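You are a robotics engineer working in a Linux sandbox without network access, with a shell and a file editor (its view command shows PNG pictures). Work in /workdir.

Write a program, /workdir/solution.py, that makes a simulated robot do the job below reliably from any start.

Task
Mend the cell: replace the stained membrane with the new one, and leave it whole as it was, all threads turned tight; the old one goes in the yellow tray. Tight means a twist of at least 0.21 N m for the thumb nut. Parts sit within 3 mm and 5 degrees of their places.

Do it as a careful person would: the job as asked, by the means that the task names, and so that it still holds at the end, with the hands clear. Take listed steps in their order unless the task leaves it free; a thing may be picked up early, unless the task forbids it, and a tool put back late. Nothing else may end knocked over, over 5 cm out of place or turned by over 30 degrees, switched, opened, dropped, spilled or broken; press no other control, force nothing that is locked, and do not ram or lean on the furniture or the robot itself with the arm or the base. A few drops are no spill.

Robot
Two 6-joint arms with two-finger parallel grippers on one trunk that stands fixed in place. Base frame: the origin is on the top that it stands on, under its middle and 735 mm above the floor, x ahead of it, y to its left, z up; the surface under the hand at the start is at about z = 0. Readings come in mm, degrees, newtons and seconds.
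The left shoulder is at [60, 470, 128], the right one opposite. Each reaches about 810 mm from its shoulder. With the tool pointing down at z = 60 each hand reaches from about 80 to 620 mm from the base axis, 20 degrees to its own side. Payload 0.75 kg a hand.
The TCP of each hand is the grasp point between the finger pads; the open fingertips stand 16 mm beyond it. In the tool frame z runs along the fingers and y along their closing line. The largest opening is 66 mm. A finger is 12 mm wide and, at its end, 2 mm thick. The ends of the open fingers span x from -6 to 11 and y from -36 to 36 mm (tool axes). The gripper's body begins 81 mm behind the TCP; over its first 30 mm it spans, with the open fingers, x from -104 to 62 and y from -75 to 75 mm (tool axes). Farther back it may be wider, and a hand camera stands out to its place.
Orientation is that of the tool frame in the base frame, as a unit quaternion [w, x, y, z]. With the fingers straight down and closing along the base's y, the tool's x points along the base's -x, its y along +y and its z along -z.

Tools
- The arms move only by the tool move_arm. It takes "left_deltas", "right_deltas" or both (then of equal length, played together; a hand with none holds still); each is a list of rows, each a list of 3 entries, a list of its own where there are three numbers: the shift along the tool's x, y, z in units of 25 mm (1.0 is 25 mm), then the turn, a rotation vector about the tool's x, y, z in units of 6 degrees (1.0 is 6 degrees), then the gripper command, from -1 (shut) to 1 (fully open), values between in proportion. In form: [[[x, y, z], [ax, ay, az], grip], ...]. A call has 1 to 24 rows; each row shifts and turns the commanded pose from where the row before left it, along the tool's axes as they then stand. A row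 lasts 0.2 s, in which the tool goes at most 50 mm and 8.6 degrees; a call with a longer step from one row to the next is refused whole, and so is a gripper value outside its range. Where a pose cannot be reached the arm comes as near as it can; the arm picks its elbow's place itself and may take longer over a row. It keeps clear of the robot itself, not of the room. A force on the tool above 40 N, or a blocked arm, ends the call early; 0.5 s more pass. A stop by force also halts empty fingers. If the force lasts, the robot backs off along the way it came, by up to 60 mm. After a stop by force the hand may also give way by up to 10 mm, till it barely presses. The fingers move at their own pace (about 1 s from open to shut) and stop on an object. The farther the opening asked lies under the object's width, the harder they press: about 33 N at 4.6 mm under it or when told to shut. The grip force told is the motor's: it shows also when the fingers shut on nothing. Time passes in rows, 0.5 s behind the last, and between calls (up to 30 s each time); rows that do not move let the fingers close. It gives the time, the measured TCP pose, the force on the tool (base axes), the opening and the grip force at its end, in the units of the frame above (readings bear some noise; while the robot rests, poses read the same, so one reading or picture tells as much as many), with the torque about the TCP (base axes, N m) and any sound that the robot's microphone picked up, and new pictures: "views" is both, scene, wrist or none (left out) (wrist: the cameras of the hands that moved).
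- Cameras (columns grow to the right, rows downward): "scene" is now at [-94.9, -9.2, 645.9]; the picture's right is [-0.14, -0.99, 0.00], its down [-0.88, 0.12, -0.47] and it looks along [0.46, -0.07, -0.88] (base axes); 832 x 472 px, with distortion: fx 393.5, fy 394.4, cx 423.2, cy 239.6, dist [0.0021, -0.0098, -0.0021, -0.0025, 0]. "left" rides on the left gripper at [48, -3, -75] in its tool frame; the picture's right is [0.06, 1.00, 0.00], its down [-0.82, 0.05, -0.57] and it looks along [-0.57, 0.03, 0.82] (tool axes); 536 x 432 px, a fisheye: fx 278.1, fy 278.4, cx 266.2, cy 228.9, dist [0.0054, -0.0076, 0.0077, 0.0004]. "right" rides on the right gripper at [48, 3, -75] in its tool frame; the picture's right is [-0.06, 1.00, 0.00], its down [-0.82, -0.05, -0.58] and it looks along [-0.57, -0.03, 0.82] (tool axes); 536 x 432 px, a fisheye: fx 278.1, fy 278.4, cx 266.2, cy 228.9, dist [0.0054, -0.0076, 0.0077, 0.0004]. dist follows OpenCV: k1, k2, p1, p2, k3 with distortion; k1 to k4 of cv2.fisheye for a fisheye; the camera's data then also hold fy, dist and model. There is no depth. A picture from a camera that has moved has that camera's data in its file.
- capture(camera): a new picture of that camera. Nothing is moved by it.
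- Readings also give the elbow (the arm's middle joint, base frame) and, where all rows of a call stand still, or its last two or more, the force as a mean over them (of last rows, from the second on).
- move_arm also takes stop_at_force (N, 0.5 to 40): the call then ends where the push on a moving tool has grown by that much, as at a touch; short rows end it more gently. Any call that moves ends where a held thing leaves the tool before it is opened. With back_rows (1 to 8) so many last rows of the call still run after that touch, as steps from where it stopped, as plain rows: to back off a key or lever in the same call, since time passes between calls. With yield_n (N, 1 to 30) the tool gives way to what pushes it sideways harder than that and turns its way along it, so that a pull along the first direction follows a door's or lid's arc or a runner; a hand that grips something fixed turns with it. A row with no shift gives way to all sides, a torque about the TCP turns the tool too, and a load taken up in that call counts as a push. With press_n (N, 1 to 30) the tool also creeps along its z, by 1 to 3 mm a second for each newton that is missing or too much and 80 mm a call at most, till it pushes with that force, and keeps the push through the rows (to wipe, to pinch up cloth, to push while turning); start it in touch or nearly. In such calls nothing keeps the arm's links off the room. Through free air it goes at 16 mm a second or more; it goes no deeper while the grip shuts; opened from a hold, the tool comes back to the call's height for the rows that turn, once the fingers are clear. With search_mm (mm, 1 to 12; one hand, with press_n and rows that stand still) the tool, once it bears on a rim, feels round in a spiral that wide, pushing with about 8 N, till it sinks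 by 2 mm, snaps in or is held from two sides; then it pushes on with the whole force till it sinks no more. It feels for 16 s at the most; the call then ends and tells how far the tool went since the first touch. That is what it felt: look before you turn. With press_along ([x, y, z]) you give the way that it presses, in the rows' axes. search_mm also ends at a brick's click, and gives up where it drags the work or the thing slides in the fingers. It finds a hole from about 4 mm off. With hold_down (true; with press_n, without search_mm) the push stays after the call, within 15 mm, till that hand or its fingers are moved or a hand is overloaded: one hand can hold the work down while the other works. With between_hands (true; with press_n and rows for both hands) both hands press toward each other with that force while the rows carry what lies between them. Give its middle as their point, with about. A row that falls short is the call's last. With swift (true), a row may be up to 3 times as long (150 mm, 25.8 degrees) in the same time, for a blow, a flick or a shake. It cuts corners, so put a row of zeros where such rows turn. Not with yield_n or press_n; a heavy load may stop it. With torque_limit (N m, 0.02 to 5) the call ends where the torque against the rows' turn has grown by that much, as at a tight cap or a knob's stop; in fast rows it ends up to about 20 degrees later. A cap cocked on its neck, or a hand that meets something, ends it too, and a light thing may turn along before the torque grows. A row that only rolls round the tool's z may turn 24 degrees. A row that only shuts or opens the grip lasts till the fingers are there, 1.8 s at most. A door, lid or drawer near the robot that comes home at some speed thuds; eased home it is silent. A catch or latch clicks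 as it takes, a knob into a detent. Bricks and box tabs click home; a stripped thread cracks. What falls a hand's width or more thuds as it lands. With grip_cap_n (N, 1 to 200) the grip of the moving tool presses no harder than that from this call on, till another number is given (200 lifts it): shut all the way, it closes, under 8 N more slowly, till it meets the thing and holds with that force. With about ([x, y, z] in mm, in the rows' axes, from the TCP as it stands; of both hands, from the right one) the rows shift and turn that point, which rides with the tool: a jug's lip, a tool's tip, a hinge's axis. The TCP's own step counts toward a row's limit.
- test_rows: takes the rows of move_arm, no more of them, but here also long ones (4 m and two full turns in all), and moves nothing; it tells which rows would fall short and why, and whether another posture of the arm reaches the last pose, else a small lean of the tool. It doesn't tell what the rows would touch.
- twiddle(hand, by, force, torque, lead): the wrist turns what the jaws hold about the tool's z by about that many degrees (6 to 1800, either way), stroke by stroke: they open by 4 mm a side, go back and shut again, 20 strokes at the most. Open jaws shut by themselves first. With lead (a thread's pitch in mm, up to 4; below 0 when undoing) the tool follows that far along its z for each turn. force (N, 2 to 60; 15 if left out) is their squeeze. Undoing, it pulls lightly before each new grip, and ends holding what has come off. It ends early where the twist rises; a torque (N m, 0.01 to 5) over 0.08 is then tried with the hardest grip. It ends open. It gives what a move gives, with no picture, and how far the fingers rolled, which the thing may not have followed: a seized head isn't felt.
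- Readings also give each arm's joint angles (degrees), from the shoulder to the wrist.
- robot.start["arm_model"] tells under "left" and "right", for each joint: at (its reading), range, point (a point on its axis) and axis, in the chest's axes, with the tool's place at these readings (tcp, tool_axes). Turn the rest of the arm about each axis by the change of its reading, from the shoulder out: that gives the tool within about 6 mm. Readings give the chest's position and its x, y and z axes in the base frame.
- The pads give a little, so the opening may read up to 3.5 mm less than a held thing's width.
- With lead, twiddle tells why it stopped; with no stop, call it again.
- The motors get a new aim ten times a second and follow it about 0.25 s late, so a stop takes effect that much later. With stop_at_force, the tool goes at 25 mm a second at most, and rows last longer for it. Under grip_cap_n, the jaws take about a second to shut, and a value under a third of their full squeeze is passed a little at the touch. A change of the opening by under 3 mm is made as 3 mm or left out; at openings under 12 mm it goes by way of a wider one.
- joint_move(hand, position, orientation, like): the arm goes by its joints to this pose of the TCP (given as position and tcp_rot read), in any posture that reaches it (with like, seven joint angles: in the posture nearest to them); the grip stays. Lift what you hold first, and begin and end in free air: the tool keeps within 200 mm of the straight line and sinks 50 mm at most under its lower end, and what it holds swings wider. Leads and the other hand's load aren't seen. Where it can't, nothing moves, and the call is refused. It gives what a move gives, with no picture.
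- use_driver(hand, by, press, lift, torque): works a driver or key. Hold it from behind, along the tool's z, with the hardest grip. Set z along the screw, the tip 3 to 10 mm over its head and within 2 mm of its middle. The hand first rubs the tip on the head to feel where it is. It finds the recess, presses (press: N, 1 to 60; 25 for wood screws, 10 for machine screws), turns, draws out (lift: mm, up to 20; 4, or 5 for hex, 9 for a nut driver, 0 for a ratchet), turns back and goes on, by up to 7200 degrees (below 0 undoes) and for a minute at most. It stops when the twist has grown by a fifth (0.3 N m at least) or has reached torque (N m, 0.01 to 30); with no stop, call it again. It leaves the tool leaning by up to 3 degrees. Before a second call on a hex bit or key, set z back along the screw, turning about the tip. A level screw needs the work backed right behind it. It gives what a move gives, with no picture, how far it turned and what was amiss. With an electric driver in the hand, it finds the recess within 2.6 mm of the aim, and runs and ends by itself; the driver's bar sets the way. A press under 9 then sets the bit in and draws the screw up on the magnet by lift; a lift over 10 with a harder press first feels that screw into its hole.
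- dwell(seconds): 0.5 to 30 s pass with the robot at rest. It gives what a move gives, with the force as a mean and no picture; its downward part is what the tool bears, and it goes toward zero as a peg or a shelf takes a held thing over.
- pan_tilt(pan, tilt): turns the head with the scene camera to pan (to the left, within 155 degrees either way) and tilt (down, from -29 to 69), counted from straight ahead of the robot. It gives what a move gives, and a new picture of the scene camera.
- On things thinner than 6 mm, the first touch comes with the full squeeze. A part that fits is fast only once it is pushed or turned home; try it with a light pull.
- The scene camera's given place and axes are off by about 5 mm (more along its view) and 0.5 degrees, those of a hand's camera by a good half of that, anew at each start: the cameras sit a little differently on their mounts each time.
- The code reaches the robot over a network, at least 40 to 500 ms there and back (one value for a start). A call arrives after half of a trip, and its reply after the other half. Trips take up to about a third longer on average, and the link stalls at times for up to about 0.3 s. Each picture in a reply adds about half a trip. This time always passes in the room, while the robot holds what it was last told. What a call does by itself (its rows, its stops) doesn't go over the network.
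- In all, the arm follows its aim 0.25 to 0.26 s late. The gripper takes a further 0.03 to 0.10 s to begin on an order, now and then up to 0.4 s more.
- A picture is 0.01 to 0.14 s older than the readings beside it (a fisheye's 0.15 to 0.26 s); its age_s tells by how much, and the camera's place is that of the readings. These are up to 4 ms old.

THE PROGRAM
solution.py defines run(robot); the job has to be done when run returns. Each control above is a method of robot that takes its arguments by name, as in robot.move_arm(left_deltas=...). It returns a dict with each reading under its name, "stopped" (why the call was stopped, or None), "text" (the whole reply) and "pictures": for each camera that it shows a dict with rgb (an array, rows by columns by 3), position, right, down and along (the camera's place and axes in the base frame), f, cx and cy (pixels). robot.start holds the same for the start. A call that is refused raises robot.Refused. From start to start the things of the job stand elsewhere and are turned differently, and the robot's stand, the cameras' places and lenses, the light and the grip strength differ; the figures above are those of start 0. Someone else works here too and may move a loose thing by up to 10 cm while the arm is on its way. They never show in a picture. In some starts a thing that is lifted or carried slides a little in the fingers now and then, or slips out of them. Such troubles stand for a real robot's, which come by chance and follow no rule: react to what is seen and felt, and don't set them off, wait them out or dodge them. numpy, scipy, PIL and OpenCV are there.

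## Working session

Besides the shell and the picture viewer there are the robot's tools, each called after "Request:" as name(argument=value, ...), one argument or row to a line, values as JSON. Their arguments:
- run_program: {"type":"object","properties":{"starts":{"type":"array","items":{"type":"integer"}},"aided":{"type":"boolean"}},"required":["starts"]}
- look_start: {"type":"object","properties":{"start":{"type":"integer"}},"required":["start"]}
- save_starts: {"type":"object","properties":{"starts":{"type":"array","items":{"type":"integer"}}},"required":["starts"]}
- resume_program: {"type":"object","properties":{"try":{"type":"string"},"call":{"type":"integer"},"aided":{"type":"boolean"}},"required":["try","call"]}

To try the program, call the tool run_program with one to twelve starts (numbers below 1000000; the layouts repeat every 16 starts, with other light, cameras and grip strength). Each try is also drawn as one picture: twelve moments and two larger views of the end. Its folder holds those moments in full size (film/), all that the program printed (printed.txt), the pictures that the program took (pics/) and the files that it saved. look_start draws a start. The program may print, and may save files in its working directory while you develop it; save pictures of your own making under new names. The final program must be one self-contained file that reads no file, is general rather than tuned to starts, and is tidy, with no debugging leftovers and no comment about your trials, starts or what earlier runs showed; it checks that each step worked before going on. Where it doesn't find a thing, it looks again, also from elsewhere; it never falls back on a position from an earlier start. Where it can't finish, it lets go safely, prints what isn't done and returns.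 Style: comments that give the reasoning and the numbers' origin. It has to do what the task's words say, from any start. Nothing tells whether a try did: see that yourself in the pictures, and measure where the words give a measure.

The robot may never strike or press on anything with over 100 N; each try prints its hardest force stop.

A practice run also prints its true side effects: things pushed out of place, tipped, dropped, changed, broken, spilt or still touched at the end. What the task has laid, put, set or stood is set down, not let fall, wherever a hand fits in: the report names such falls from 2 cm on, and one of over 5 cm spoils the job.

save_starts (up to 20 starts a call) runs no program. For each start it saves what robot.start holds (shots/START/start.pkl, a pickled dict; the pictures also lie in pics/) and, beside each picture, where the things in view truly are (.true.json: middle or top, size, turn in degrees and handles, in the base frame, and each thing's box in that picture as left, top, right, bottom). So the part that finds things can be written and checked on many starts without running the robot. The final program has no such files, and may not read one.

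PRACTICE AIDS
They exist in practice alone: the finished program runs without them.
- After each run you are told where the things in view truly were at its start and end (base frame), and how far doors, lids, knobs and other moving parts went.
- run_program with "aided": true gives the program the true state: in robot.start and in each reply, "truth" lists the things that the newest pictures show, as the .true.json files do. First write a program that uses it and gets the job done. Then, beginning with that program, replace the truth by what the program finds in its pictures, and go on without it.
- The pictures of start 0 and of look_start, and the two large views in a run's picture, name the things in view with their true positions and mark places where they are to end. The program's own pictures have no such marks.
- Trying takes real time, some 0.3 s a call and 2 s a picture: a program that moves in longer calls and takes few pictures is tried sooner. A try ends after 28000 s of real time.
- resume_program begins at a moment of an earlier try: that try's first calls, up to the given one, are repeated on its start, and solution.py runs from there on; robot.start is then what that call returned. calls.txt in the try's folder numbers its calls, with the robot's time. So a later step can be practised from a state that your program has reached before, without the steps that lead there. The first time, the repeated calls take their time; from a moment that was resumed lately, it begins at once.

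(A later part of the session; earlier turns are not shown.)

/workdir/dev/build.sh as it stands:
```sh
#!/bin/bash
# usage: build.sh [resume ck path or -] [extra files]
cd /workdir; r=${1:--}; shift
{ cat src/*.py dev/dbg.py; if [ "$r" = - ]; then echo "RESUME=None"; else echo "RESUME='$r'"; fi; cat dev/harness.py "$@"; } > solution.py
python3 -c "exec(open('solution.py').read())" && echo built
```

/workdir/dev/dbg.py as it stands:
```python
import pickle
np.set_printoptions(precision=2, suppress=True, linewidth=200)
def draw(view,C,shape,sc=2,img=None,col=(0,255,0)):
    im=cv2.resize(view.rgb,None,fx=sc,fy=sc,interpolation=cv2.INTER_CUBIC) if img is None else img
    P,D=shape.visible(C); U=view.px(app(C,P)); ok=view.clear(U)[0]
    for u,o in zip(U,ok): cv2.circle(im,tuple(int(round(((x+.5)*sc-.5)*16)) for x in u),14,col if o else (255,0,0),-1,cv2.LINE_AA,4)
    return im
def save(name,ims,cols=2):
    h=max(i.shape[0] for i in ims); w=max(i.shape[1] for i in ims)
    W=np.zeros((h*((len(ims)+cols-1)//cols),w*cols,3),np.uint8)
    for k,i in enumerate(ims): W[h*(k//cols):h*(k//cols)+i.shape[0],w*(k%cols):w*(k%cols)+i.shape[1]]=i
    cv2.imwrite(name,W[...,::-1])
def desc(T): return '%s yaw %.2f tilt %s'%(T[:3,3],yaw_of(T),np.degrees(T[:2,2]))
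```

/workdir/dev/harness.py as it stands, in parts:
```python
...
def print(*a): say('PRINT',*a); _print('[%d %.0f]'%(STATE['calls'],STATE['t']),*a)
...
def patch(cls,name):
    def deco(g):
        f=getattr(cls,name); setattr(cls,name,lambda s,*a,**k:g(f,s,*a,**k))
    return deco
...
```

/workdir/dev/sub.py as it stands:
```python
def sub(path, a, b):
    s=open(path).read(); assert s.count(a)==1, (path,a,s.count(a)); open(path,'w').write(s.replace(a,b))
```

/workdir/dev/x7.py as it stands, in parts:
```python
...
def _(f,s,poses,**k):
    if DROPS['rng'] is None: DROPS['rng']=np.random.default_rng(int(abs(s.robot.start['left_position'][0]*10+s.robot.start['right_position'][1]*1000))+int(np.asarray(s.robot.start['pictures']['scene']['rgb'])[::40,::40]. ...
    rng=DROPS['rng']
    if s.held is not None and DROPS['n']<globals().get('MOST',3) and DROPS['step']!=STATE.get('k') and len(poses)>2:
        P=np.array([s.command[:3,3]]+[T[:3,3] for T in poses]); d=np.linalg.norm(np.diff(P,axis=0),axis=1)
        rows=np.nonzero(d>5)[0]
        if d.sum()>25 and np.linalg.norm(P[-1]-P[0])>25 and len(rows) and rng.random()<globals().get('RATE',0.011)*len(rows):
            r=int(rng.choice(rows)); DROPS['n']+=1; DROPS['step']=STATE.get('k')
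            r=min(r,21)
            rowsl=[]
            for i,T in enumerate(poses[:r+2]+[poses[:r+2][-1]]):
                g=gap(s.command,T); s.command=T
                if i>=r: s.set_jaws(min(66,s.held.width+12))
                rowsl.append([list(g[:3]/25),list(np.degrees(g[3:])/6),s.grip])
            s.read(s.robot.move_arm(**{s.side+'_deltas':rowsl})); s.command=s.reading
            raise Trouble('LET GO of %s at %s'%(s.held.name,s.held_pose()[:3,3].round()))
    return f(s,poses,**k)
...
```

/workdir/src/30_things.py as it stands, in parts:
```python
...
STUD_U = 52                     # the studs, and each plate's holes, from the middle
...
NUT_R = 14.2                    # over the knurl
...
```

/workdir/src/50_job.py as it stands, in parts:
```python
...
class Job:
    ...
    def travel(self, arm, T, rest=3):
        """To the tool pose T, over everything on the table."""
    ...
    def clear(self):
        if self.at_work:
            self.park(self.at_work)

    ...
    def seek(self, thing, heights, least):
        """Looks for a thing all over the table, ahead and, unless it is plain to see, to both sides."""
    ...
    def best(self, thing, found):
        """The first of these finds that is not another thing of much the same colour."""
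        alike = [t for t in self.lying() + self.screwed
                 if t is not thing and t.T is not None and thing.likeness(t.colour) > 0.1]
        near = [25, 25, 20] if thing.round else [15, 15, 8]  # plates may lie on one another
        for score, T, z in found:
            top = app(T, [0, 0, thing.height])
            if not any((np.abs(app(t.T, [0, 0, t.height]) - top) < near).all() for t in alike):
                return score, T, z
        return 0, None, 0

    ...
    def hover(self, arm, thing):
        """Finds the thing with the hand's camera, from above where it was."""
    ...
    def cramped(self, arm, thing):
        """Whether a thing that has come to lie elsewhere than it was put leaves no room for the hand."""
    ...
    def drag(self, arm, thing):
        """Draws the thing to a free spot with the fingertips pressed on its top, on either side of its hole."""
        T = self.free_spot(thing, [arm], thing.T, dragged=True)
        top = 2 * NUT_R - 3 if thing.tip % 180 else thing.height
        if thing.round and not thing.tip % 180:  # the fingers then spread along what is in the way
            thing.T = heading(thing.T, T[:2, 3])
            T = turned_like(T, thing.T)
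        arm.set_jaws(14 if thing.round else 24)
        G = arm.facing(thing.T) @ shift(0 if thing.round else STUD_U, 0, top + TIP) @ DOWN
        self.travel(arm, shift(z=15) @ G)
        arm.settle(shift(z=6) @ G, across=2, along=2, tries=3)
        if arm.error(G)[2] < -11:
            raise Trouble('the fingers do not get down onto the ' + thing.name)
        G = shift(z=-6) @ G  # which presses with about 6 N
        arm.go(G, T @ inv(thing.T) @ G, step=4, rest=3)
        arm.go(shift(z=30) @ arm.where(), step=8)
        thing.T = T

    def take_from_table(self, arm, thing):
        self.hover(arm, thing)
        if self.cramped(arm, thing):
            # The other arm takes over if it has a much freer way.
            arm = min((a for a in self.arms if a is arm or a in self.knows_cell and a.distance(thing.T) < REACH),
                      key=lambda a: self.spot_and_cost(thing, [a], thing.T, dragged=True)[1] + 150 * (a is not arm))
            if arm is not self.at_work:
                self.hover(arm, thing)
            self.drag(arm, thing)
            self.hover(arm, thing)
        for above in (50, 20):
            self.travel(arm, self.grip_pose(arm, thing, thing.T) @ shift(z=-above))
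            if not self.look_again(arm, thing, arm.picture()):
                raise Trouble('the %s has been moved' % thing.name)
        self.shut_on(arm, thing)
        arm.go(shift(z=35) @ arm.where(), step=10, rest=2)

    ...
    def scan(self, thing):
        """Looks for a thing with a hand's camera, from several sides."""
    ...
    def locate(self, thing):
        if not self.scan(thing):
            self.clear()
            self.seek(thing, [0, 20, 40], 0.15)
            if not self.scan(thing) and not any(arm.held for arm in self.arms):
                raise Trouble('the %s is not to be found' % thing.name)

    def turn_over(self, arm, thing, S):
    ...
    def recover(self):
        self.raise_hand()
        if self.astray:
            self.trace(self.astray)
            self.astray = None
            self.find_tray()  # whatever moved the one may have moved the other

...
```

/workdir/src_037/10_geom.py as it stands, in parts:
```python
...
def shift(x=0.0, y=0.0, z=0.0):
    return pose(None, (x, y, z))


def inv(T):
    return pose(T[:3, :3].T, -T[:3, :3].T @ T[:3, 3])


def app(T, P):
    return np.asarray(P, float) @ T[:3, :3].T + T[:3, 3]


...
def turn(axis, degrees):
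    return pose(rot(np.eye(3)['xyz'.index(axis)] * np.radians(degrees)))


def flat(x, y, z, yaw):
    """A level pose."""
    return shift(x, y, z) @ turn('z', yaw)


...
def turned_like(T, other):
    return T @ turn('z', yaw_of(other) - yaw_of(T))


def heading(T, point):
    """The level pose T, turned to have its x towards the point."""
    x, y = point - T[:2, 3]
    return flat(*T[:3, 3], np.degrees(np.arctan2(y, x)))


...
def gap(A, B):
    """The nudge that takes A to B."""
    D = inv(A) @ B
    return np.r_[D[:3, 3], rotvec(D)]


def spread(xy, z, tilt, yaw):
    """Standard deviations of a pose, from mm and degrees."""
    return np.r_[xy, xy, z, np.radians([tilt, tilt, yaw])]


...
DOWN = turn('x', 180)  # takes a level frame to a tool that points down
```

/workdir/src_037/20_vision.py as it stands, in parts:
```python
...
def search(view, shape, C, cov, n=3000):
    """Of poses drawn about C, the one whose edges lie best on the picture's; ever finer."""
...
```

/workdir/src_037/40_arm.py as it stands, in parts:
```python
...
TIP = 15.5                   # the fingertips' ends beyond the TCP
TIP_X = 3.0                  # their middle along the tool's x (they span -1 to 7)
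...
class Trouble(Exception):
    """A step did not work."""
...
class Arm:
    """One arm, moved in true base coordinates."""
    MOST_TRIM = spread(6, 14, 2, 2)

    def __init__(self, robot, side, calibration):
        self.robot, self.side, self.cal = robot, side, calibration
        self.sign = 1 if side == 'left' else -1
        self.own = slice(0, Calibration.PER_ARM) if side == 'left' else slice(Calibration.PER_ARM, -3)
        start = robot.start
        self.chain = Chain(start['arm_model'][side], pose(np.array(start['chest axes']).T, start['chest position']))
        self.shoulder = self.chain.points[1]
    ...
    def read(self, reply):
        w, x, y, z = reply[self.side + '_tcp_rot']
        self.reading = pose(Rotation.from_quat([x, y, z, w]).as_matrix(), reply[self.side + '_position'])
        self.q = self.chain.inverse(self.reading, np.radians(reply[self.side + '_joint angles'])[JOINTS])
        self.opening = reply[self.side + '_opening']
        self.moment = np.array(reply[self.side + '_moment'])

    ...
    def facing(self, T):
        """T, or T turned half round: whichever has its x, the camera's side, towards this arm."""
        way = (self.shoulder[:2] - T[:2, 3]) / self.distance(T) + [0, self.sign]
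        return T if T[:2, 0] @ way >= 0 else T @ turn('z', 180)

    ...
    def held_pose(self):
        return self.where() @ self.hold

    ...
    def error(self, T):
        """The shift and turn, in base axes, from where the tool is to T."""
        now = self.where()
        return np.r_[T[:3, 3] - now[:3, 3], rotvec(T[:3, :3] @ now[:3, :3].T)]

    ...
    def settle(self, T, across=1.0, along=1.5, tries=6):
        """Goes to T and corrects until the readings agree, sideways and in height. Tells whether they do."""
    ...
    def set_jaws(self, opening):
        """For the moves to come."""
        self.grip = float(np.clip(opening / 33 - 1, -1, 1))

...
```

```bash
cd /workdir; python3 - <<'E'
import glob,re,numpy as np
def trims(f):
    out=[];n=0
    for l in open(f):
        if 'LET GO' in l: n+=1
        m=re.search(r'settle (\w+) (\d+) err \[(.*?)\] \[(.*?)\] trim \[(.*?)\] \[(.*?)\]',l)
        if m: out.append([n,m.group(1)=='True']+[float(x) for g in (5,6) for x in m.group(g).split()])
    return np.array(out)
A=[]
for f in sorted(glob.glob('runs/0[0-3]*/log.txt')):
    T=trims(f)
    if len(T)>10 and T[:,0].max()==0: A.append(T[T[:,1]==1,2:])
print(len(A)); A=np.vstack(A); print(len(A)); 
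for p in (0.1,1,50,99,99.9): print(p,np.percentile(A,p,0).round(1))
B=[];C=[]
for f in sorted(glob.glob('runs/041*/log.txt')):
    T=trims(f)
    if len(T): B.append(T[T[:,0]==0,2:]); C.append(T[T[:,0]>0,2:])
for X in (B,C):
    X=np.vstack(X); print(len(X),'min',X.min(0),'max',X.max(0),'med',np.median(X,0))
E
ls runs | wc -l; du -sh runs; df -h /workdir | tail -1; sed -n 386,470p runs/041_start1018/log.txt | cut -c1-200
```

```text
41
1190
0.1 [-5.8 -4.1 -3.6 -1.5 -0.9 -1.3]
1 [-4.7 -3.  -2.  -1.3 -0.7 -1.1]
50 [-0.4  0.3  3.6 -0.1  0.   0. ]
99 [ 4.1  4.6 10.6  1.6  0.8  0.6]
99.9 [ 5.7  5.8 12.   1.9  1.2  0.8]
64 min [-4.1 -2.2 -0.3 -0.9 -0.5 -0.3] max [ 2.2  3.2 11.   1.8  0.7  0.4] med [-0.05 -0.1   3.    0.    0.    0.  ]
379 min [-6.  -6.  -9.6 -1.8 -1.1 -1.2] max [ 6.   6.  14.   1.6  1.4  0.7] med [-0.3  0.1 -0.1  0.   0.1  0. ]
128
3.9G	runs
/dev/vda        252G  6.1G   76G   8% /
[544 1265] STEP 13 screw on the first thumb nut
[546 1269]   spot first thumb nut 0.79 (0.63) [ 216.6 -141.7    0.7] yaw 0.0 z 0 true [210.0, -142.0] z0.0 yaw -87.0 tilt 0
[546 1269]   look thing OK q 0.86 n 50 chi 0 [0.3 0.  0. ] [ 0.   0.1 -0. ] [ 216.6 -142.1    0. ]
[548 1272]   look thing OK q 0.82 n 50 chi 0 [ 0.2 -0.2  0.1] [-0.1 -0.  -0. ] [ 216.4 -142.2    0.1]
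[550 1275]   look thing OK q 0.77 n 50 chi 0 [ 0.1 -0.2  0.2] [-0.1 -0.1 -0. ] [ 216.2 -142.3    0.1]
[554 1287]   settle True 3 err [-0.5 -1.9  0.1] [ 0.   0.1 -0. ] trim [-0.4 -6.  -6.7] [-1.3  0.8  0.2]
[555 1288]   jaws 0 -> 26.8 33.1 at [ 216.4 -140.2   22.4] F [ 1.2  2.3 -0.3] Mz -0.02
[557 1290]   measure first thumb nut OK q 0.68 m 0.00 [ 0.3  0.1 -0.4] [-0.5 -0.5 -0. ] at [ 217.8 -140.    38.3] true [211.0, -140.0] z38.0 yaw -87.0 tilt 0
[558 1294] TEXT heard: thud
[558 1294] PRINT Trouble while trying to screw on the first thumb nut: LET GO of first thumb nut at [288. -33. 118.].
[558 1294] RECOVER after 
[559 1296]   jaws 0 -> 0.0 25.4 at [288.7 -30.3 140.7] F [-1.8 -4.4 -0.5] Mz -0.08
[562 1300]     lies 17.3 [267.05 -72.68   0.  ] yaw 0.02 tilt [0. 0.] 0 true [260.0, -73.0] z0.0 yaw -78.0 tilt 0
[562 1300]     lies 17.8 [267.11 -72.51   0.  ] yaw 0.06 tilt [0. 0.] 0 true [260.0, -73.0] z0.0 yaw -78.0 tilt 0
[562 1300]     lies 17.2 [267.21 -72.86   0.  ] yaw -0.00 tilt [0. 0.] 0 true [260.0, -73.0] z0.0 yaw -78.0 tilt 0
[562 1300]     lies 2.4 [332.35  51.72   0.  ] yaw 87.36 tilt [0. 0.] 46 true [260.0, -73.0] z0.0 yaw -78.0 tilt 0
[562 1300]     lies 9.9 [279.78 -84.79  85.  ] yaw -0.51 tilt [0. 0.] 90 true [260.0, -73.0] z0.0 yaw -78.0 tilt 0
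[562 1300]     lies 8.6 [280.  -87.4  95.5] yaw -0.20 tilt [0. 0.] 90 true [260.0, -73.0] z0.0 yaw -78.0 tilt 0
[564 1319]     lies 14.2 [267.25 -73.09   0.  ] yaw -0.01 tilt [0. 0.] 0 true [260.0, -73.0] z0.0 yaw -78.0 tilt 0
[564 1319]     lies 14.5 [267.33 -73.44   0.  ] yaw -0.03 tilt [0. 0.] 0 true [260.0, -73.0] z0.0 yaw -78.0 tilt 0
[564 1319]     lies 14.3 [267.29 -72.89   0.  ] yaw 0.01 tilt [0. 0.] 0 true [260.0, -73.0] z0.0 yaw -78.0 tilt 0
[564 1319]     lies 12.6 [ 125.89 -185.61    0.  ] yaw -0.05 tilt [0. 0.] 0 true [120.0, -186.0] z0.0 yaw -81.0 tilt 0
[564 1319]     lies 7.0 [ 141.29 -180.4    17.  ] yaw -81.26 tilt [0. 0.] 90 true [120.0, -186.0] z0.0 yaw -81.0 tilt 0
[564 1319]     lies 7.1 [ 280.89 -120.36   85.  ] yaw -178.94 tilt [0. 0.] 90 true [260.0, -73.0] z0.0 yaw -78.0 tilt 0
[564 1319]     lies 4.2 [ 280.81 -109.48   85.  ] yaw 179.03 tilt [0. 0.] 90 true [260.0, -73.0] z0.0 yaw -78.0 tilt 0
[564 1319]     lies 4.6 [ 366.09 -114.34   85.  ] yaw 96.26 tilt [0. 0.] 90 true [260.0, -73.0] z0.0 yaw -78.0 tilt 0
[564 1319]     lies 4.0 [ 343.66 -114.9    95.5 ] yaw -20.18 tilt [0. 0.] 46 true [260.0, -73.0] z0.0 yaw -78.0 tilt 0
[566 1350]   spot yellow tray 0.67 (0.31) [ 235.4 -299.4   -0. ] yaw 89.9 z 0 true [230.0, -300.0] z0.0 yaw -90.0 tilt 0
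[568 1357]   spot first thumb nut 0.64 (0.00) [267.6 -72.5   0.9] yaw -0.0 z 0 true [260.0, -73.0] z0.0 yaw -78.0 tilt 0
[568 1357]   look thing OK q 0.75 n 51 chi 0 [ 0.4 -0.3  0.1] [ 0.   0.1 -0. ] [267.3 -72.9   0.1]
[570 1366]   settle False 1 err [17.7 -8.4 -3.5] [-0.2 -0.9 -2.6] trim [-0.4 -6.  -6.7] [-1.3  0.8  0.2]
[573 1375] PRINT drag right first thumb nut 0 [267. -73.] -> [ 214. -130.]
[575 1377]   spot first thumb nut 0.29 (0.14) [263.4 -87.4   4.8] yaw -0.0 z 0 true [263.0, -82.0] z-7.0 yaw -86.0 tilt 53
[575 1377]   look thing OK q 0.42 n 52 chi 0 [-3.6  0.3  0. ] [-0. -0.  0.] [266.1 -85.1   0. ]
[576 1382] STOPPED stopped in row 9 (right hand): the force on the tool passed its limit at 40 N (the readings are from after the stop); the commanded pose is now the measured one
[576 1382] PRINT Trouble while trying to screw on the first thumb nut: stopped in row 9 (right hand): the force on the tool passed its limit at 40 N (the readings are from after the stop); the command
[576 1382] RECOVER after 
[577 1383]   jaws 54.0 -> 53.8 0.0 at [260.8 -84.5  90. ] F [-2.   1.6  1.6] Mz -0.03
[580 1387]   spot first thumb nut 0.40 (0.22) [269.9 -82.5   0.6] yaw -0.1 z 0 true [263.0, -82.0] z-7.0 yaw -86.0 tilt 53
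[580 1387]   look thing OK q 0.53 n 51 chi 0 [ 0.8 -0.2  0.1] [0.  0.1 0. ] [269.2 -82.9   0.1]
[584 1403]   settle False 3 err [12.  -4.4  1.3] [-0.1 -0.3 -0.3] trim [-0.4 -6.  -6.7] [-1.3  0.8  0.2]
[588 1420] PRINT drag right first thumb nut 0 [269. -83.] -> [  50. -132.]
[590 1422]   spot first thumb nut 0.10 (0.06) [-16.4  -9.4   9.5] yaw 0.0 z 0 true [120.0, -186.0] z0.0 yaw -81.0 tilt 0
[590 1422] PRINT Trouble while trying to screw on the first thumb nut: the first thumb nut is not where it was.
[590 1422] RECOVER after 
[591 1425]   jaws 54.0 -> 54.0 0.1 at [  52.1 -137.3  126.7] F [ 0.9  3.5 -3.2] Mz 0.07
[594 1429]     lies 18.7 [ 128.46 -186.14    0.  ] yaw 0.02 tilt [0. 0.] 0 true [120.0, -186.0] z0.0 yaw -81.0 tilt 0
[594 1429]     lies 5.7 [-36.28   0.32   0.  ] yaw -173.67 tilt [0. 0.] 90 true [120.0, -186.0] z0.0 yaw -81.0 tilt 0
[594 1429]     lies 18.8 [ 127.62 -185.9     0.  ] yaw 0.03 tilt [0. 0.] 0 true [120.0, -186.0] z0.0 yaw -81.0 tilt 0
[594 1429]     lies 7.3 [-21.96   4.79   0.  ] yaw -176.37 tilt [0. 0.] 90 true [120.0, -186.0] z0.0 yaw -81.0 tilt 0
[594 1429]     lies 7.0 [ 112.55 -182.65   17.  ] yaw 168.62 tilt [0. 0.] 46 true [120.0, -186.0] z0.0 yaw -81.0 tilt 0
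[594 1429]     lies 6.8 [ 111.41 -182.31   17.  ] yaw 167.90 tilt [0. 0.] 46 true [120.0, -186.0] z0.0 yaw -81.0 tilt 0
[596 1443]     lies 18.2 [ 128.6  -186.73    0.  ] yaw -0.01 tilt [0. 0.] 0 true [120.0, -186.0] z0.0 yaw -81.0 tilt 0
[596 1443]     lies 18.2 [ 127.76 -186.82    0.  ] yaw -0.00 tilt [0. 0.] 0 true [120.0, -186.0] z0.0 yaw -81.0 tilt 0
[596 1443]     lies 6.3 [1.3  8.29 0.  ] yaw 95.19 tilt [0. 0.] 46 true [120.0, -186.0] z0.0 yaw -81.0 tilt 0
[596 1443]     lies 13.9 [ 125.64 -186.93    0.  ] yaw -161.41 tilt [0. 0.] 46 true [120.0, -186.0] z0.0 yaw -81.0 tilt 0
[596 1443]     lies 4.8 [ 115.04 -190.61   17.  ] yaw 150.37 tilt [0. 0.] 46 true [120.0, -186.0] z0.0 yaw -81.0 tilt 0
[598 1458]     lies 0.1 [ -6.3  -11.84   0.  ] yaw 81.77 tilt [0. 0.] 46 true [120.0, -186.0] z0.0 yaw -81.0 tilt 0
[598 1458]     lies 13.8 [-36.09   4.74   0.  ] yaw 176.13 tilt [0. 0.] 90 true [120.0, -186.0] z0.0 yaw -81.0 tilt 0
[598 1458]     lies 0.9 [ -6.56 -12.57   0.  ] yaw 76.59 tilt [0. 0.] 90 true [120.0, -186.0] z0.0 yaw -81.0 tilt 0
[598 1458]     lies 0.7 [ -6.22 -12.51   0.  ] yaw 73.42 tilt [0. 0.] 90 true [120.0, -186.0] z0.0 yaw -81.0 tilt 0
[599 1469] TEXT right hand out of reach, approached as far as the arm can: row 11 (row 11: the arm would meet the robot's body; short by 11.0 mm and 0.0 degrees)
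[599 1469] PRINT Trouble while trying to screw on the first thumb nut: the right hand does not reach that pose.
[599 1469] RECOVER after 
[600 1470]   jaws 66 -> 65.9 0.1 at [ 35.9 -19.4 122. ] F [  1.1 -11.2  -1.1] Mz 0.11
[603 1482] TEXT left hand out of reach, approached as far as the arm can: row 20 (row 20: the arm would meet the robot's body; short by 10.0 mm and 0.0 degrees)
[603 1482] PRINT Trouble while trying to screw on the first thumb nut: the left hand does not reach that pose.
[603 1482] RECOVER after 
[604 1483]   jaws 66 -> 65.7 0.1 at [ 81.3  -1.7 144.2] F [ 0.3 -7.8  1.8] Mz -0.13
[606 1486] TEXT left hand out of reach, approached as far as the arm can: row 6 (row 6: the arm would meet the robot's body; short by 28.0 mm and 0.0 degrees)
[606 1486] PRINT Trouble while trying to screw on the first thumb nut: the left hand does not reach that pose.
[606 1486] RECOVER after 
[607 1488]   jaws 66 -> 65.7 0.1 at [ 77.   -0.3 149.5] F [  1.1 -11.7   1.9] Mz -0.1
[609 1491] TEXT left hand out of reach, approached as far as the arm can: row 6 (row 6: the arm would meet the robot's body; short by 27.0 mm and 0.0 degrees)
[609 1491] PRINT Trouble while trying to screw on the first thumb nut: the left hand does not reach that pose.
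[609 1491] RECOVER after 
[610 1492]   jaws 66 -> 65.7 0.2 at [ 76.3   2.1 148.9] F [  0.3 -10.9   0.8] Mz -0.14
[612 1496] TEXT left hand out of reach, approached as far as the arm can: row 6 (row 6: the arm would meet the robot's body; short by 29.0 mm and 0.0 degrees)
[612 1496] PRINT Trouble while trying to screw on the first thumb nut: the left hand does not reach that pose.
[613 1497]   jaws 66 -> 65.7 0.1 at [ 77.2   1.3 151.5] F [ 0.9 -9.6  1.6] Mz -0.12
[615 1500]   jaws 66 -> 65.7 0.1 at [ 77.2   1.4 151.5] F [ 0.5 -6.5  1.3] Mz -0.1
[618 1509] PRINT Not done: screw on the first thumb nut; screw on the second thumb nut; tighten the first thumb nut; tighten the second thumb nut; see that the stained membrane is still in the tray; t
```

```bash
cd /workdir; cat dev/sub.py; python3 - <<'E'
import sys; sys.path.insert(0,'dev')
from sub import sub
sub('dev/x7.py',"s.read(s.robot.move_arm(**{s.side+'_deltas':rowsl})); s.command=s.reading","rep=s.robot.move_arm(**{s.side+'_deltas':rowsl}); s.read(rep)\n            if rep['stopped']: s.command=s.reading")
sub('src/40_arm.py',"MOST_TRIM = spread(6, 14, 2, 2)","MOST_TRIM = spread(8, 15, 2.5, 2.5)  # a third more than sag and friction come to")
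sub('src/50_job.py','''        """The first of these finds that is not another thing of much the same colour."""''','''        """The first of these finds that is neither the camera's mast nor another thing of much the same colour."""''')
sub('src/50_job.py','''            if not any((np.abs(app(t.T, [0, 0, t.height]) - top) < near).all() for t in alike):
                return score, T, z''','''            if np.hypot(*top[:2]) > 65 and not any((np.abs(app(t.T, [0, 0, t.height]) - top) < near).all()
                                                   for t in alike):
                return score, T, z''')
sub('src/50_job.py','''        top = 2 * NUT_R - 3 if thing.tip % 180 else thing.height
        if thing.round and not thing.tip % 180:  # the fingers then spread along what is in the way
            thing.T = heading(thing.T, T[:2, 3])
            T = turned_like(T, thing.T)
        arm.set_jaws(14 if thing.round else 24)
        G = arm.facing(thing.T) @ shift(0 if thing.round else STUD_U, 0, top + TIP) @ DOWN
        self.travel(arm, shift(z=15) @ G)
        arm.settle(shift(z=6) @ G, across=2, along=2, tries=3)
        if arm.error(G)[2] < -11:
            raise Trouble('the fingers do not get down onto the ' + thing.name)
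''','''        top = 2 * NUT_R - 3 if thing.tip % 180 else thing.height
        # The fingers' backs slope out by 20 degrees, so right beside the cell the hand leans away from it.
        cell = self.cal.cell()
        u, v, _ = app(inv(cell), thing.T[:3, 3])
        away = np.sign(v) * cell[:2, 1] * (thing.round and abs(u) < 90 and abs(v) < 70)
        if thing.round and not thing.tip % 180:  # the fingers then spread along what is in the way
            thing.T = heading(thing.T, thing.T[:2, 3] + away if away.any() else T[:2, 3])
            T = turned_like(T, thing.T)
        arm.set_jaws(14 if thing.round else 24)
        G = arm.facing(thing.T) @ shift(0 if thing.round else STUD_U, 0, top)
        G = G @ turn('y', 20 * G[:2, 0] @ away) @ shift(-TIP_X, 0, TIP) @ DOWN
        self.travel(arm, shift(z=15) @ G)
        arm.settle(shift(z=6) @ G, across=2, along=2, tries=3)
        if np.abs(arm.error(shift(z=6) @ G)[:3]).max() > 5:
            raise Trouble('the fingers do not get down onto the ' + thing.name)
''')
sub('src/50_job.py','''            self.drag(arm, thing)
            self.hover(arm, thing)
        for above''','''            self.drag(arm, thing)
            self.hover(arm, thing)
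            if self.cramped(arm, thing):
                self.astray = thing
                raise Trouble('the %s has not come free' % thing.name)
        for above''')
sub('src/50_job.py','''        if not self.scan(thing):
            self.clear()
            self.seek(thing, [0, 20, 40], 0.15)
            if not self.scan(thing) and not any(arm.held for arm in self.arms):
                raise Trouble('the %s is not to be found' % thing.name)
''','''        with suppress(Trouble):  # where it was last seen may be out of reach
            if self.scan(thing):
                return
        self.clear()
        self.seek(thing, [0, 20, 40], 0.15)
        if not self.scan(thing) and not any(arm.held for arm in self.arms):
            raise Trouble('the %s is not to be found' % thing.name)
''')
E
cat src/*.py > /tmp/s.py; python3 dev/lint.py; grep -n "STEP 13" runs/041_start1018/log.txt; cat dev/x6.py | head -60
```

```text
def sub(path, a, b):
    s=open(path).read(); assert s.count(a)==1, (path,a,s.count(a)); open(path,'w').write(s.replace(a,b))
undefined set()
unused defs set() unused attrs set() unused names {'PER_ARM', 'MOST_TRIM'}
unknown attrs set()
long lines []
386:[544 1265] STEP 13 screw on the first thumb nut
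def experiment(job):
    for n in job.nuts:
        arm=job.nearest(job.stud(n)); job.onto_nut(arm,n)
        def yaw():
            job.robot.capture(camera='scene'); job.robot.capture(camera=arm.side)
            c=[t for t in STATE['truth'] if 'nut' in t['name']]; t=min(c,key=lambda t:abs(t['centre'][1]-job.stud(n)[1,3])); return t['yaw']
        arm.roll(-30); fr=[]
        for _ in range(4): arm.roll(3,rest=2); fr.append(arm.moment[2])
        arm.jaws(0); out=[(0,yaw())]
        for k in range(14):
            arm.roll(2,rest=2); out.append((round(float(arm.moment[2]-np.mean(fr)),2),yaw(),round(float(arm.roll_at()),1)))
        _print(n.name,'fr',np.round(fr,2),out)
        arm.jaws(40); arm.roll(10); fr=[]
        for _ in range(4): arm.roll(-3,rest=2); fr.append(arm.moment[2])
        arm.jaws(0); out=[(0,yaw())]
        for k in range(16):
            arm.roll(-4,rest=2); out.append((round(float(arm.moment[2]-np.mean(fr)),2),yaw()))
        _print('   undo fr',np.round(fr,2),out)
        arm.jaws(40); arm.go(job.above(arm,arm.where()),step=10)
```

```bash
cd /workdir; cat > dev/x8.py <<'E'
# one let-go at a chosen place, with the command offset of the try that is resumed
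MOST=0
ONCE=dict(done=False)
@patch(Arm,'play')
def _(f,s,poses,**k):
    if s.held is not None and not ONCE['done'] and len(poses)>2:
        P=np.array([(T@s.hold)[:3,3] for T in poses])
        if np.linalg.norm(P[-1]-P[0])>60:
            ONCE['done']=True
            for r in range(len(poses)):
                if r>=len(poses)-1 or np.linalg.norm(poses[r+1][:3,3]-poses[r][:3,3])<1: break
            r=r-BACK
            rowsl=[]
            for i,T in enumerate(poses[:r+2]+[poses[:r+2][-1]]):
                g=gap(s.command,T); s.command=T
                if i>=r: s.set_jaws(min(66,s.held.width+12))
                rowsl.append([list(g[:3]/25),list(np.degrees(g[3:])/6),s.grip])
            s.read(s.robot.move_arm(**{s.side+'_deltas':rowsl}))
            raise Trouble('LET GO of %s at %s'%(s.held.name,s.held_pose()[:3,3].round()))
    return f(s,poses,**k)
E
cat > dev/x9.py <<'E'
# resume straight after a let-go: the job's state is that of the step's beginning
MOST=0; LAST=14
def refresh(job):
    st=job.robot.start
    for a in job.arms:
        a.read(st)
    a=job.arms[1]; a.command=a.reading; job.at_work=a; a.grip=0.2
    n=job.nuts[0]; n.T=flat(280,-50,100,0); job.astray=n
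    job.recover()
E
dev/build.sh 041_start1018/ck_13.pkl dev/x7.py dev/x9.py; sed -n 557,560p runs/041_start1018/calls.txt
```

```text
built
557 1290.6 s capture
558 1293.7 s move_arm
559 1295.5 s move_arm
560 1297.2 s move_arm
```

Request:
resume_program(
  try="041_start1018",
  call=558,
  aided=true,
)

```text
start 1018: the program ran to its end; ended at 1294 s after 0 calls; force stops 0; side effects: none; picture: runs/042_start1018/film.png
truly, at the start (base frame, mm): new membrane middle [117.0, 100.0, 21.0], turned -81.0 degrees; seal frame middle [310.0, -65.0, 51.0], turned -90.0 degrees; feed spacer middle [310.0, -65.0, 57.0], turned -90.0 degrees; cover block middle [310.0, -65.0, 69.0], turned -90.0 degrees; clamp plate middle [310.0, -65.0, 81.0], turned -90.0 degrees; thumb nut middle [310.0, -13.0, 93.0], turned -90.0 degrees; thumb nut middle [310.0, -117.0, 93.0], turned -90.0 degrees; stained membrane middle [310.0, -65.0, 45.0], turned -90.0 degrees; yellow tray inside top [230.0, -300.0, 4.0], turned -90.0 degrees; brown sample box inner wall middle [403.0, 520.0, 2.0], turned to 0.0 degrees (shut 90.0, open 0.0); brown sample box wall top middle [430.0, 520.0, 2.0], turned to -0.0 degrees (shut 90.0, open 0.0); desiccant pot middle [300.0, 470.0, 10.0], turned 175.0 degrees; oxygen stem middle [445.0, -600.0, 53.0], turned 90.0 degrees; oxygen stem middle [382.0, -600.0, 53.0], turned 90.0 degrees; brown sample box front wall middle [458.0, 520.0, 2.0], turned to -0.0 degrees (shut 90.0, open 0.0); brown sample box right front ear middle [456.0, 414.0, 2.0], turned to -0.0 degrees (shut 90.0, open 0.0)
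truly, at the end (base frame, mm): new membrane middle [309.0, -66.0, 45.0], turned -90.0 degrees; seal frame middle [310.0, -65.0, 51.0], turned -90.0 degrees; feed spacer middle [309.0, -66.0, 57.0], turned -90.0 degrees; cover block middle [310.0, -66.0, 69.0], turned -90.0 degrees; clamp plate middle [309.0, -66.0, 81.0], turned -90.0 degrees; thumb nut middle [260.0, -73.0, 9.0], turned -78.0 degrees; thumb nut middle [120.0, -186.0, 9.0], turned -81.0 degrees; stained membrane middle [234.0, -292.0, 7.0], turned -90.0 degrees; yellow tray inside top [230.0, -300.0, 4.0], turned -90.0 degrees; cell leaflet middle [504.0, -65.0, 133.0], turned -90.0 degrees; membrane rest middle [117.0, 100.0, 9.0], turned -81.0 degrees; tray middle [230.0, -300.0, 14.0], turned -90.0 degrees; desiccant pot middle [300.0, 470.0, 10.0], turned 175.0 degrees; powder tin middle [300.0, 590.0, 10.0], turned -170.0 degrees; brown sample box right front ear middle [456.0, 414.0, 2.0], turned to -0.0 degrees (shut 90.0, open 0.0); brown sample box inner wall middle [403.0, 520.0, 2.0], turned to 0.0 degrees (shut 90.0, open 0.0)
truly, parts that move: brown sample box inner wall turns from 90 (shut) to 0 (open) degrees: 0 at the start, 0 to 0 on the way, 0 at the end; brown sample box wall top turns from 90 (shut) to 0 (open) degrees: -0 at the start, -0 to -0 on the way, -0 at the end; brown sample box front wall turns from 90 (shut) to 0 (open) degrees: -0 at the start, -0 to -0 on the way, -0 at the end; brown sample box right front ear turns from 90 (shut) to 0 (open) degrees: -0 at the start, -0 to -0 on the way, -0 at the end
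EXC ndom.default_rng(int(abs(s.robot.start['left_position'][0]*10+s.robot.start['right_position'][1]*1000))+int(np.asarray(s.robot.start['pictures']['scene']['rgb'])[::40,::40].sum()))
                                                                                                                                                                      ~~~~~~~~~~~~~~~~~~~~~~~~~^^^^^^^^^
KeyError: 'scene'
```

```bash
cd /workdir; python3 - <<'E'
import sys; sys.path.insert(0,'dev')
from sub import sub
sub('dev/x7.py',"+int(np.asarray(s.robot.start['pictures']['scene']['rgb'])[::40,::40].sum()))","+int(np.asarray(s.robot.start['pictures']['scene']['rgb'])[::40,::40].sum() if 'scene' in s.robot.start.get('pictures',{}) else 0))")
E
grep -n "MOST_TRIM\|np.hypot(\*top\|has not come free\|suppress(Trouble)" src/*.py; dev/build.sh 041_start1018/ck_13.pkl dev/x7.py dev/x9.py
```

```text
src/40_arm.py:95:    MOST_TRIM = spread(8, 15, 2.5, 2.5)  # a third more than sag and friction come to
src/40_arm.py:274:        self.trim = np.clip(self.trim + error, -self.MOST_TRIM, self.MOST_TRIM)
src/50_job.py:123:            if np.hypot(*top[:2]) > 65 and not any((np.abs(app(t.T, [0, 0, t.height]) - top) < near).all()
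src/50_job.py:367:                raise Trouble('the %s has not come free' % thing.name)
src/50_job.py:712:        with suppress(Trouble):  # where it was last seen may be out of reach
built
```

Request:
resume_program(
  try="041_start1018",
  call=558,
  aided=true,
)

```text
start 1018: the program ran to its end; ended at 2675 s after 288 calls; force stops 0; side effects: none; picture: runs/043_start1018/film.png
truly, at the start (base frame, mm): new membrane middle [117.0, 100.0, 21.0], turned -81.0 degrees; seal frame middle [310.0, -65.0, 51.0], turned -90.0 degrees; feed spacer middle [310.0, -65.0, 57.0], turned -90.0 degrees; cover block middle [310.0, -65.0, 69.0], turned -90.0 degrees; clamp plate middle [310.0, -65.0, 81.0], turned -90.0 degrees; thumb nut middle [310.0, -13.0, 93.0], turned -90.0 degrees; thumb nut middle [310.0, -117.0, 93.0], turned -90.0 degrees; stained membrane middle [310.0, -65.0, 45.0], turned -90.0 degrees; yellow tray inside top [230.0, -300.0, 4.0], turned -90.0 degrees; brown sample box inner wall middle [403.0, 520.0, 2.0], turned to 0.0 degrees (shut 90.0, open 0.0); brown sample box wall top middle [430.0, 520.0, 2.0], turned to -0.0 degrees (shut 90.0, open 0.0); desiccant pot middle [300.0, 470.0, 10.0], turned 175.0 degrees; oxygen stem middle [445.0, -600.0, 53.0], turned 90.0 degrees; oxygen stem middle [382.0, -600.0, 53.0], turned 90.0 degrees; brown sample box front wall middle [458.0, 520.0, 2.0], turned to -0.0 degrees (shut 90.0, open 0.0); brown sample box right front ear middle [456.0, 414.0, 2.0], turned to -0.0 degrees (shut 90.0, open 0.0)
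truly, at the end (base frame, mm): new membrane middle [309.0, -66.0, 45.0], turned -90.0 degrees; seal frame middle [310.0, -65.0, 51.0], turned -90.0 degrees; feed spacer middle [309.0, -66.0, 57.0], turned -90.0 degrees; cover block middle [310.0, -66.0, 69.0], turned -90.0 degrees; clamp plate middle [309.0, -65.0, 81.0], turned -90.0 degrees; thumb nut middle [310.0, -13.0, 93.0], turned -165.0 degrees; thumb nut middle [120.0, -186.0, 9.0], turned -81.0 degrees; stained membrane middle [234.0, -292.0, 7.0], turned -90.0 degrees; yellow tray inside top [230.0, -300.0, 4.0], turned -90.0 degrees; cell leaflet middle [504.0, -65.0, 133.0], turned -90.0 degrees; membrane rest middle [117.0, 100.0, 9.0], turned -81.0 degrees; desiccant pot middle [300.0, 470.0, 10.0], turned 175.0 degrees; tray middle [230.0, -300.0, 14.0], turned -90.0 degrees; powder tin middle [300.0, 590.0, 10.0], turned -170.0 degrees; brown sample box right front ear middle [456.0, 414.0, 2.0], turned to -0.0 degrees (shut 90.0, open 0.0); brown sample box inner wall middle [403.0, 520.0, 2.0], turned to 0.0 degrees (shut 90.0, open 0.0)
truly, parts that move: brown sample box inner wall turns from 90 (shut) to 0 (open) degrees: 0 at the start, 0 to 0 on the way, 0 at the end; brown sample box wall top turns from 90 (shut) to 0 (open) degrees: -0 at the start, -0 to -0 on the way, -0 at the end; brown sample box front wall turns from 90 (shut) to 0 (open) degrees: -0 at the start, -0 to -0 on the way, -0 at the end; brown sample box right front ear turns from 90 (shut) to 0 (open) degrees: -0 at the start, -0 to -0 on the way, -0 at the end
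[567] s13 drag right first thumb nut 0 [267. -73.] -> [ 202. -122.]
[569] s13 the first thumb nut is not where it was.
[581] s13 drag right first thumb nut 90 [249. -83.] -> [ 194. -156.]
[591] s13 drag right first thumb nut 180 [242. -94.] -> [ 194. -156.]
[600] s13 drag right first thumb nut 180 [ 196. -151.] -> [ 122. -248.]
[646] s13 drag right first thumb nut 46 [109. 135.] -> [109. 135.]
[646] s13 the fingers do not get down onto the first thumb nut.
[695] s13 drag right first thumb nut 0 [147. -55.] -> [ 206. -134.]
[697] s13 the first thumb nut has not come free.
[711] s13 drag right first thumb nut 0 [ 204. -131.] -> [ 206. -130.]
[713] s13 the first thumb nut has not come free.
[727] s13 drag right first thumb nut 0 [ 205. -129.] -> [ 194. -154.]
[729] s13 the first thumb nut has not come free.
[743] s13 drag right first thumb nut 0 [ 196. -151.] -> [ 206. -148.]
[745] s13 the first thumb nut has not come free.
[760] s13 drag right first thumb nut 0 [ 203. -146.] -> [ 194. -154.]
[762] s13 the first thumb nut has not come free.
[777] s13 drag right first thumb nut 0 [ 197. -152.] -> [ 122. -252.]
[832] s13 The cell is mended.
```

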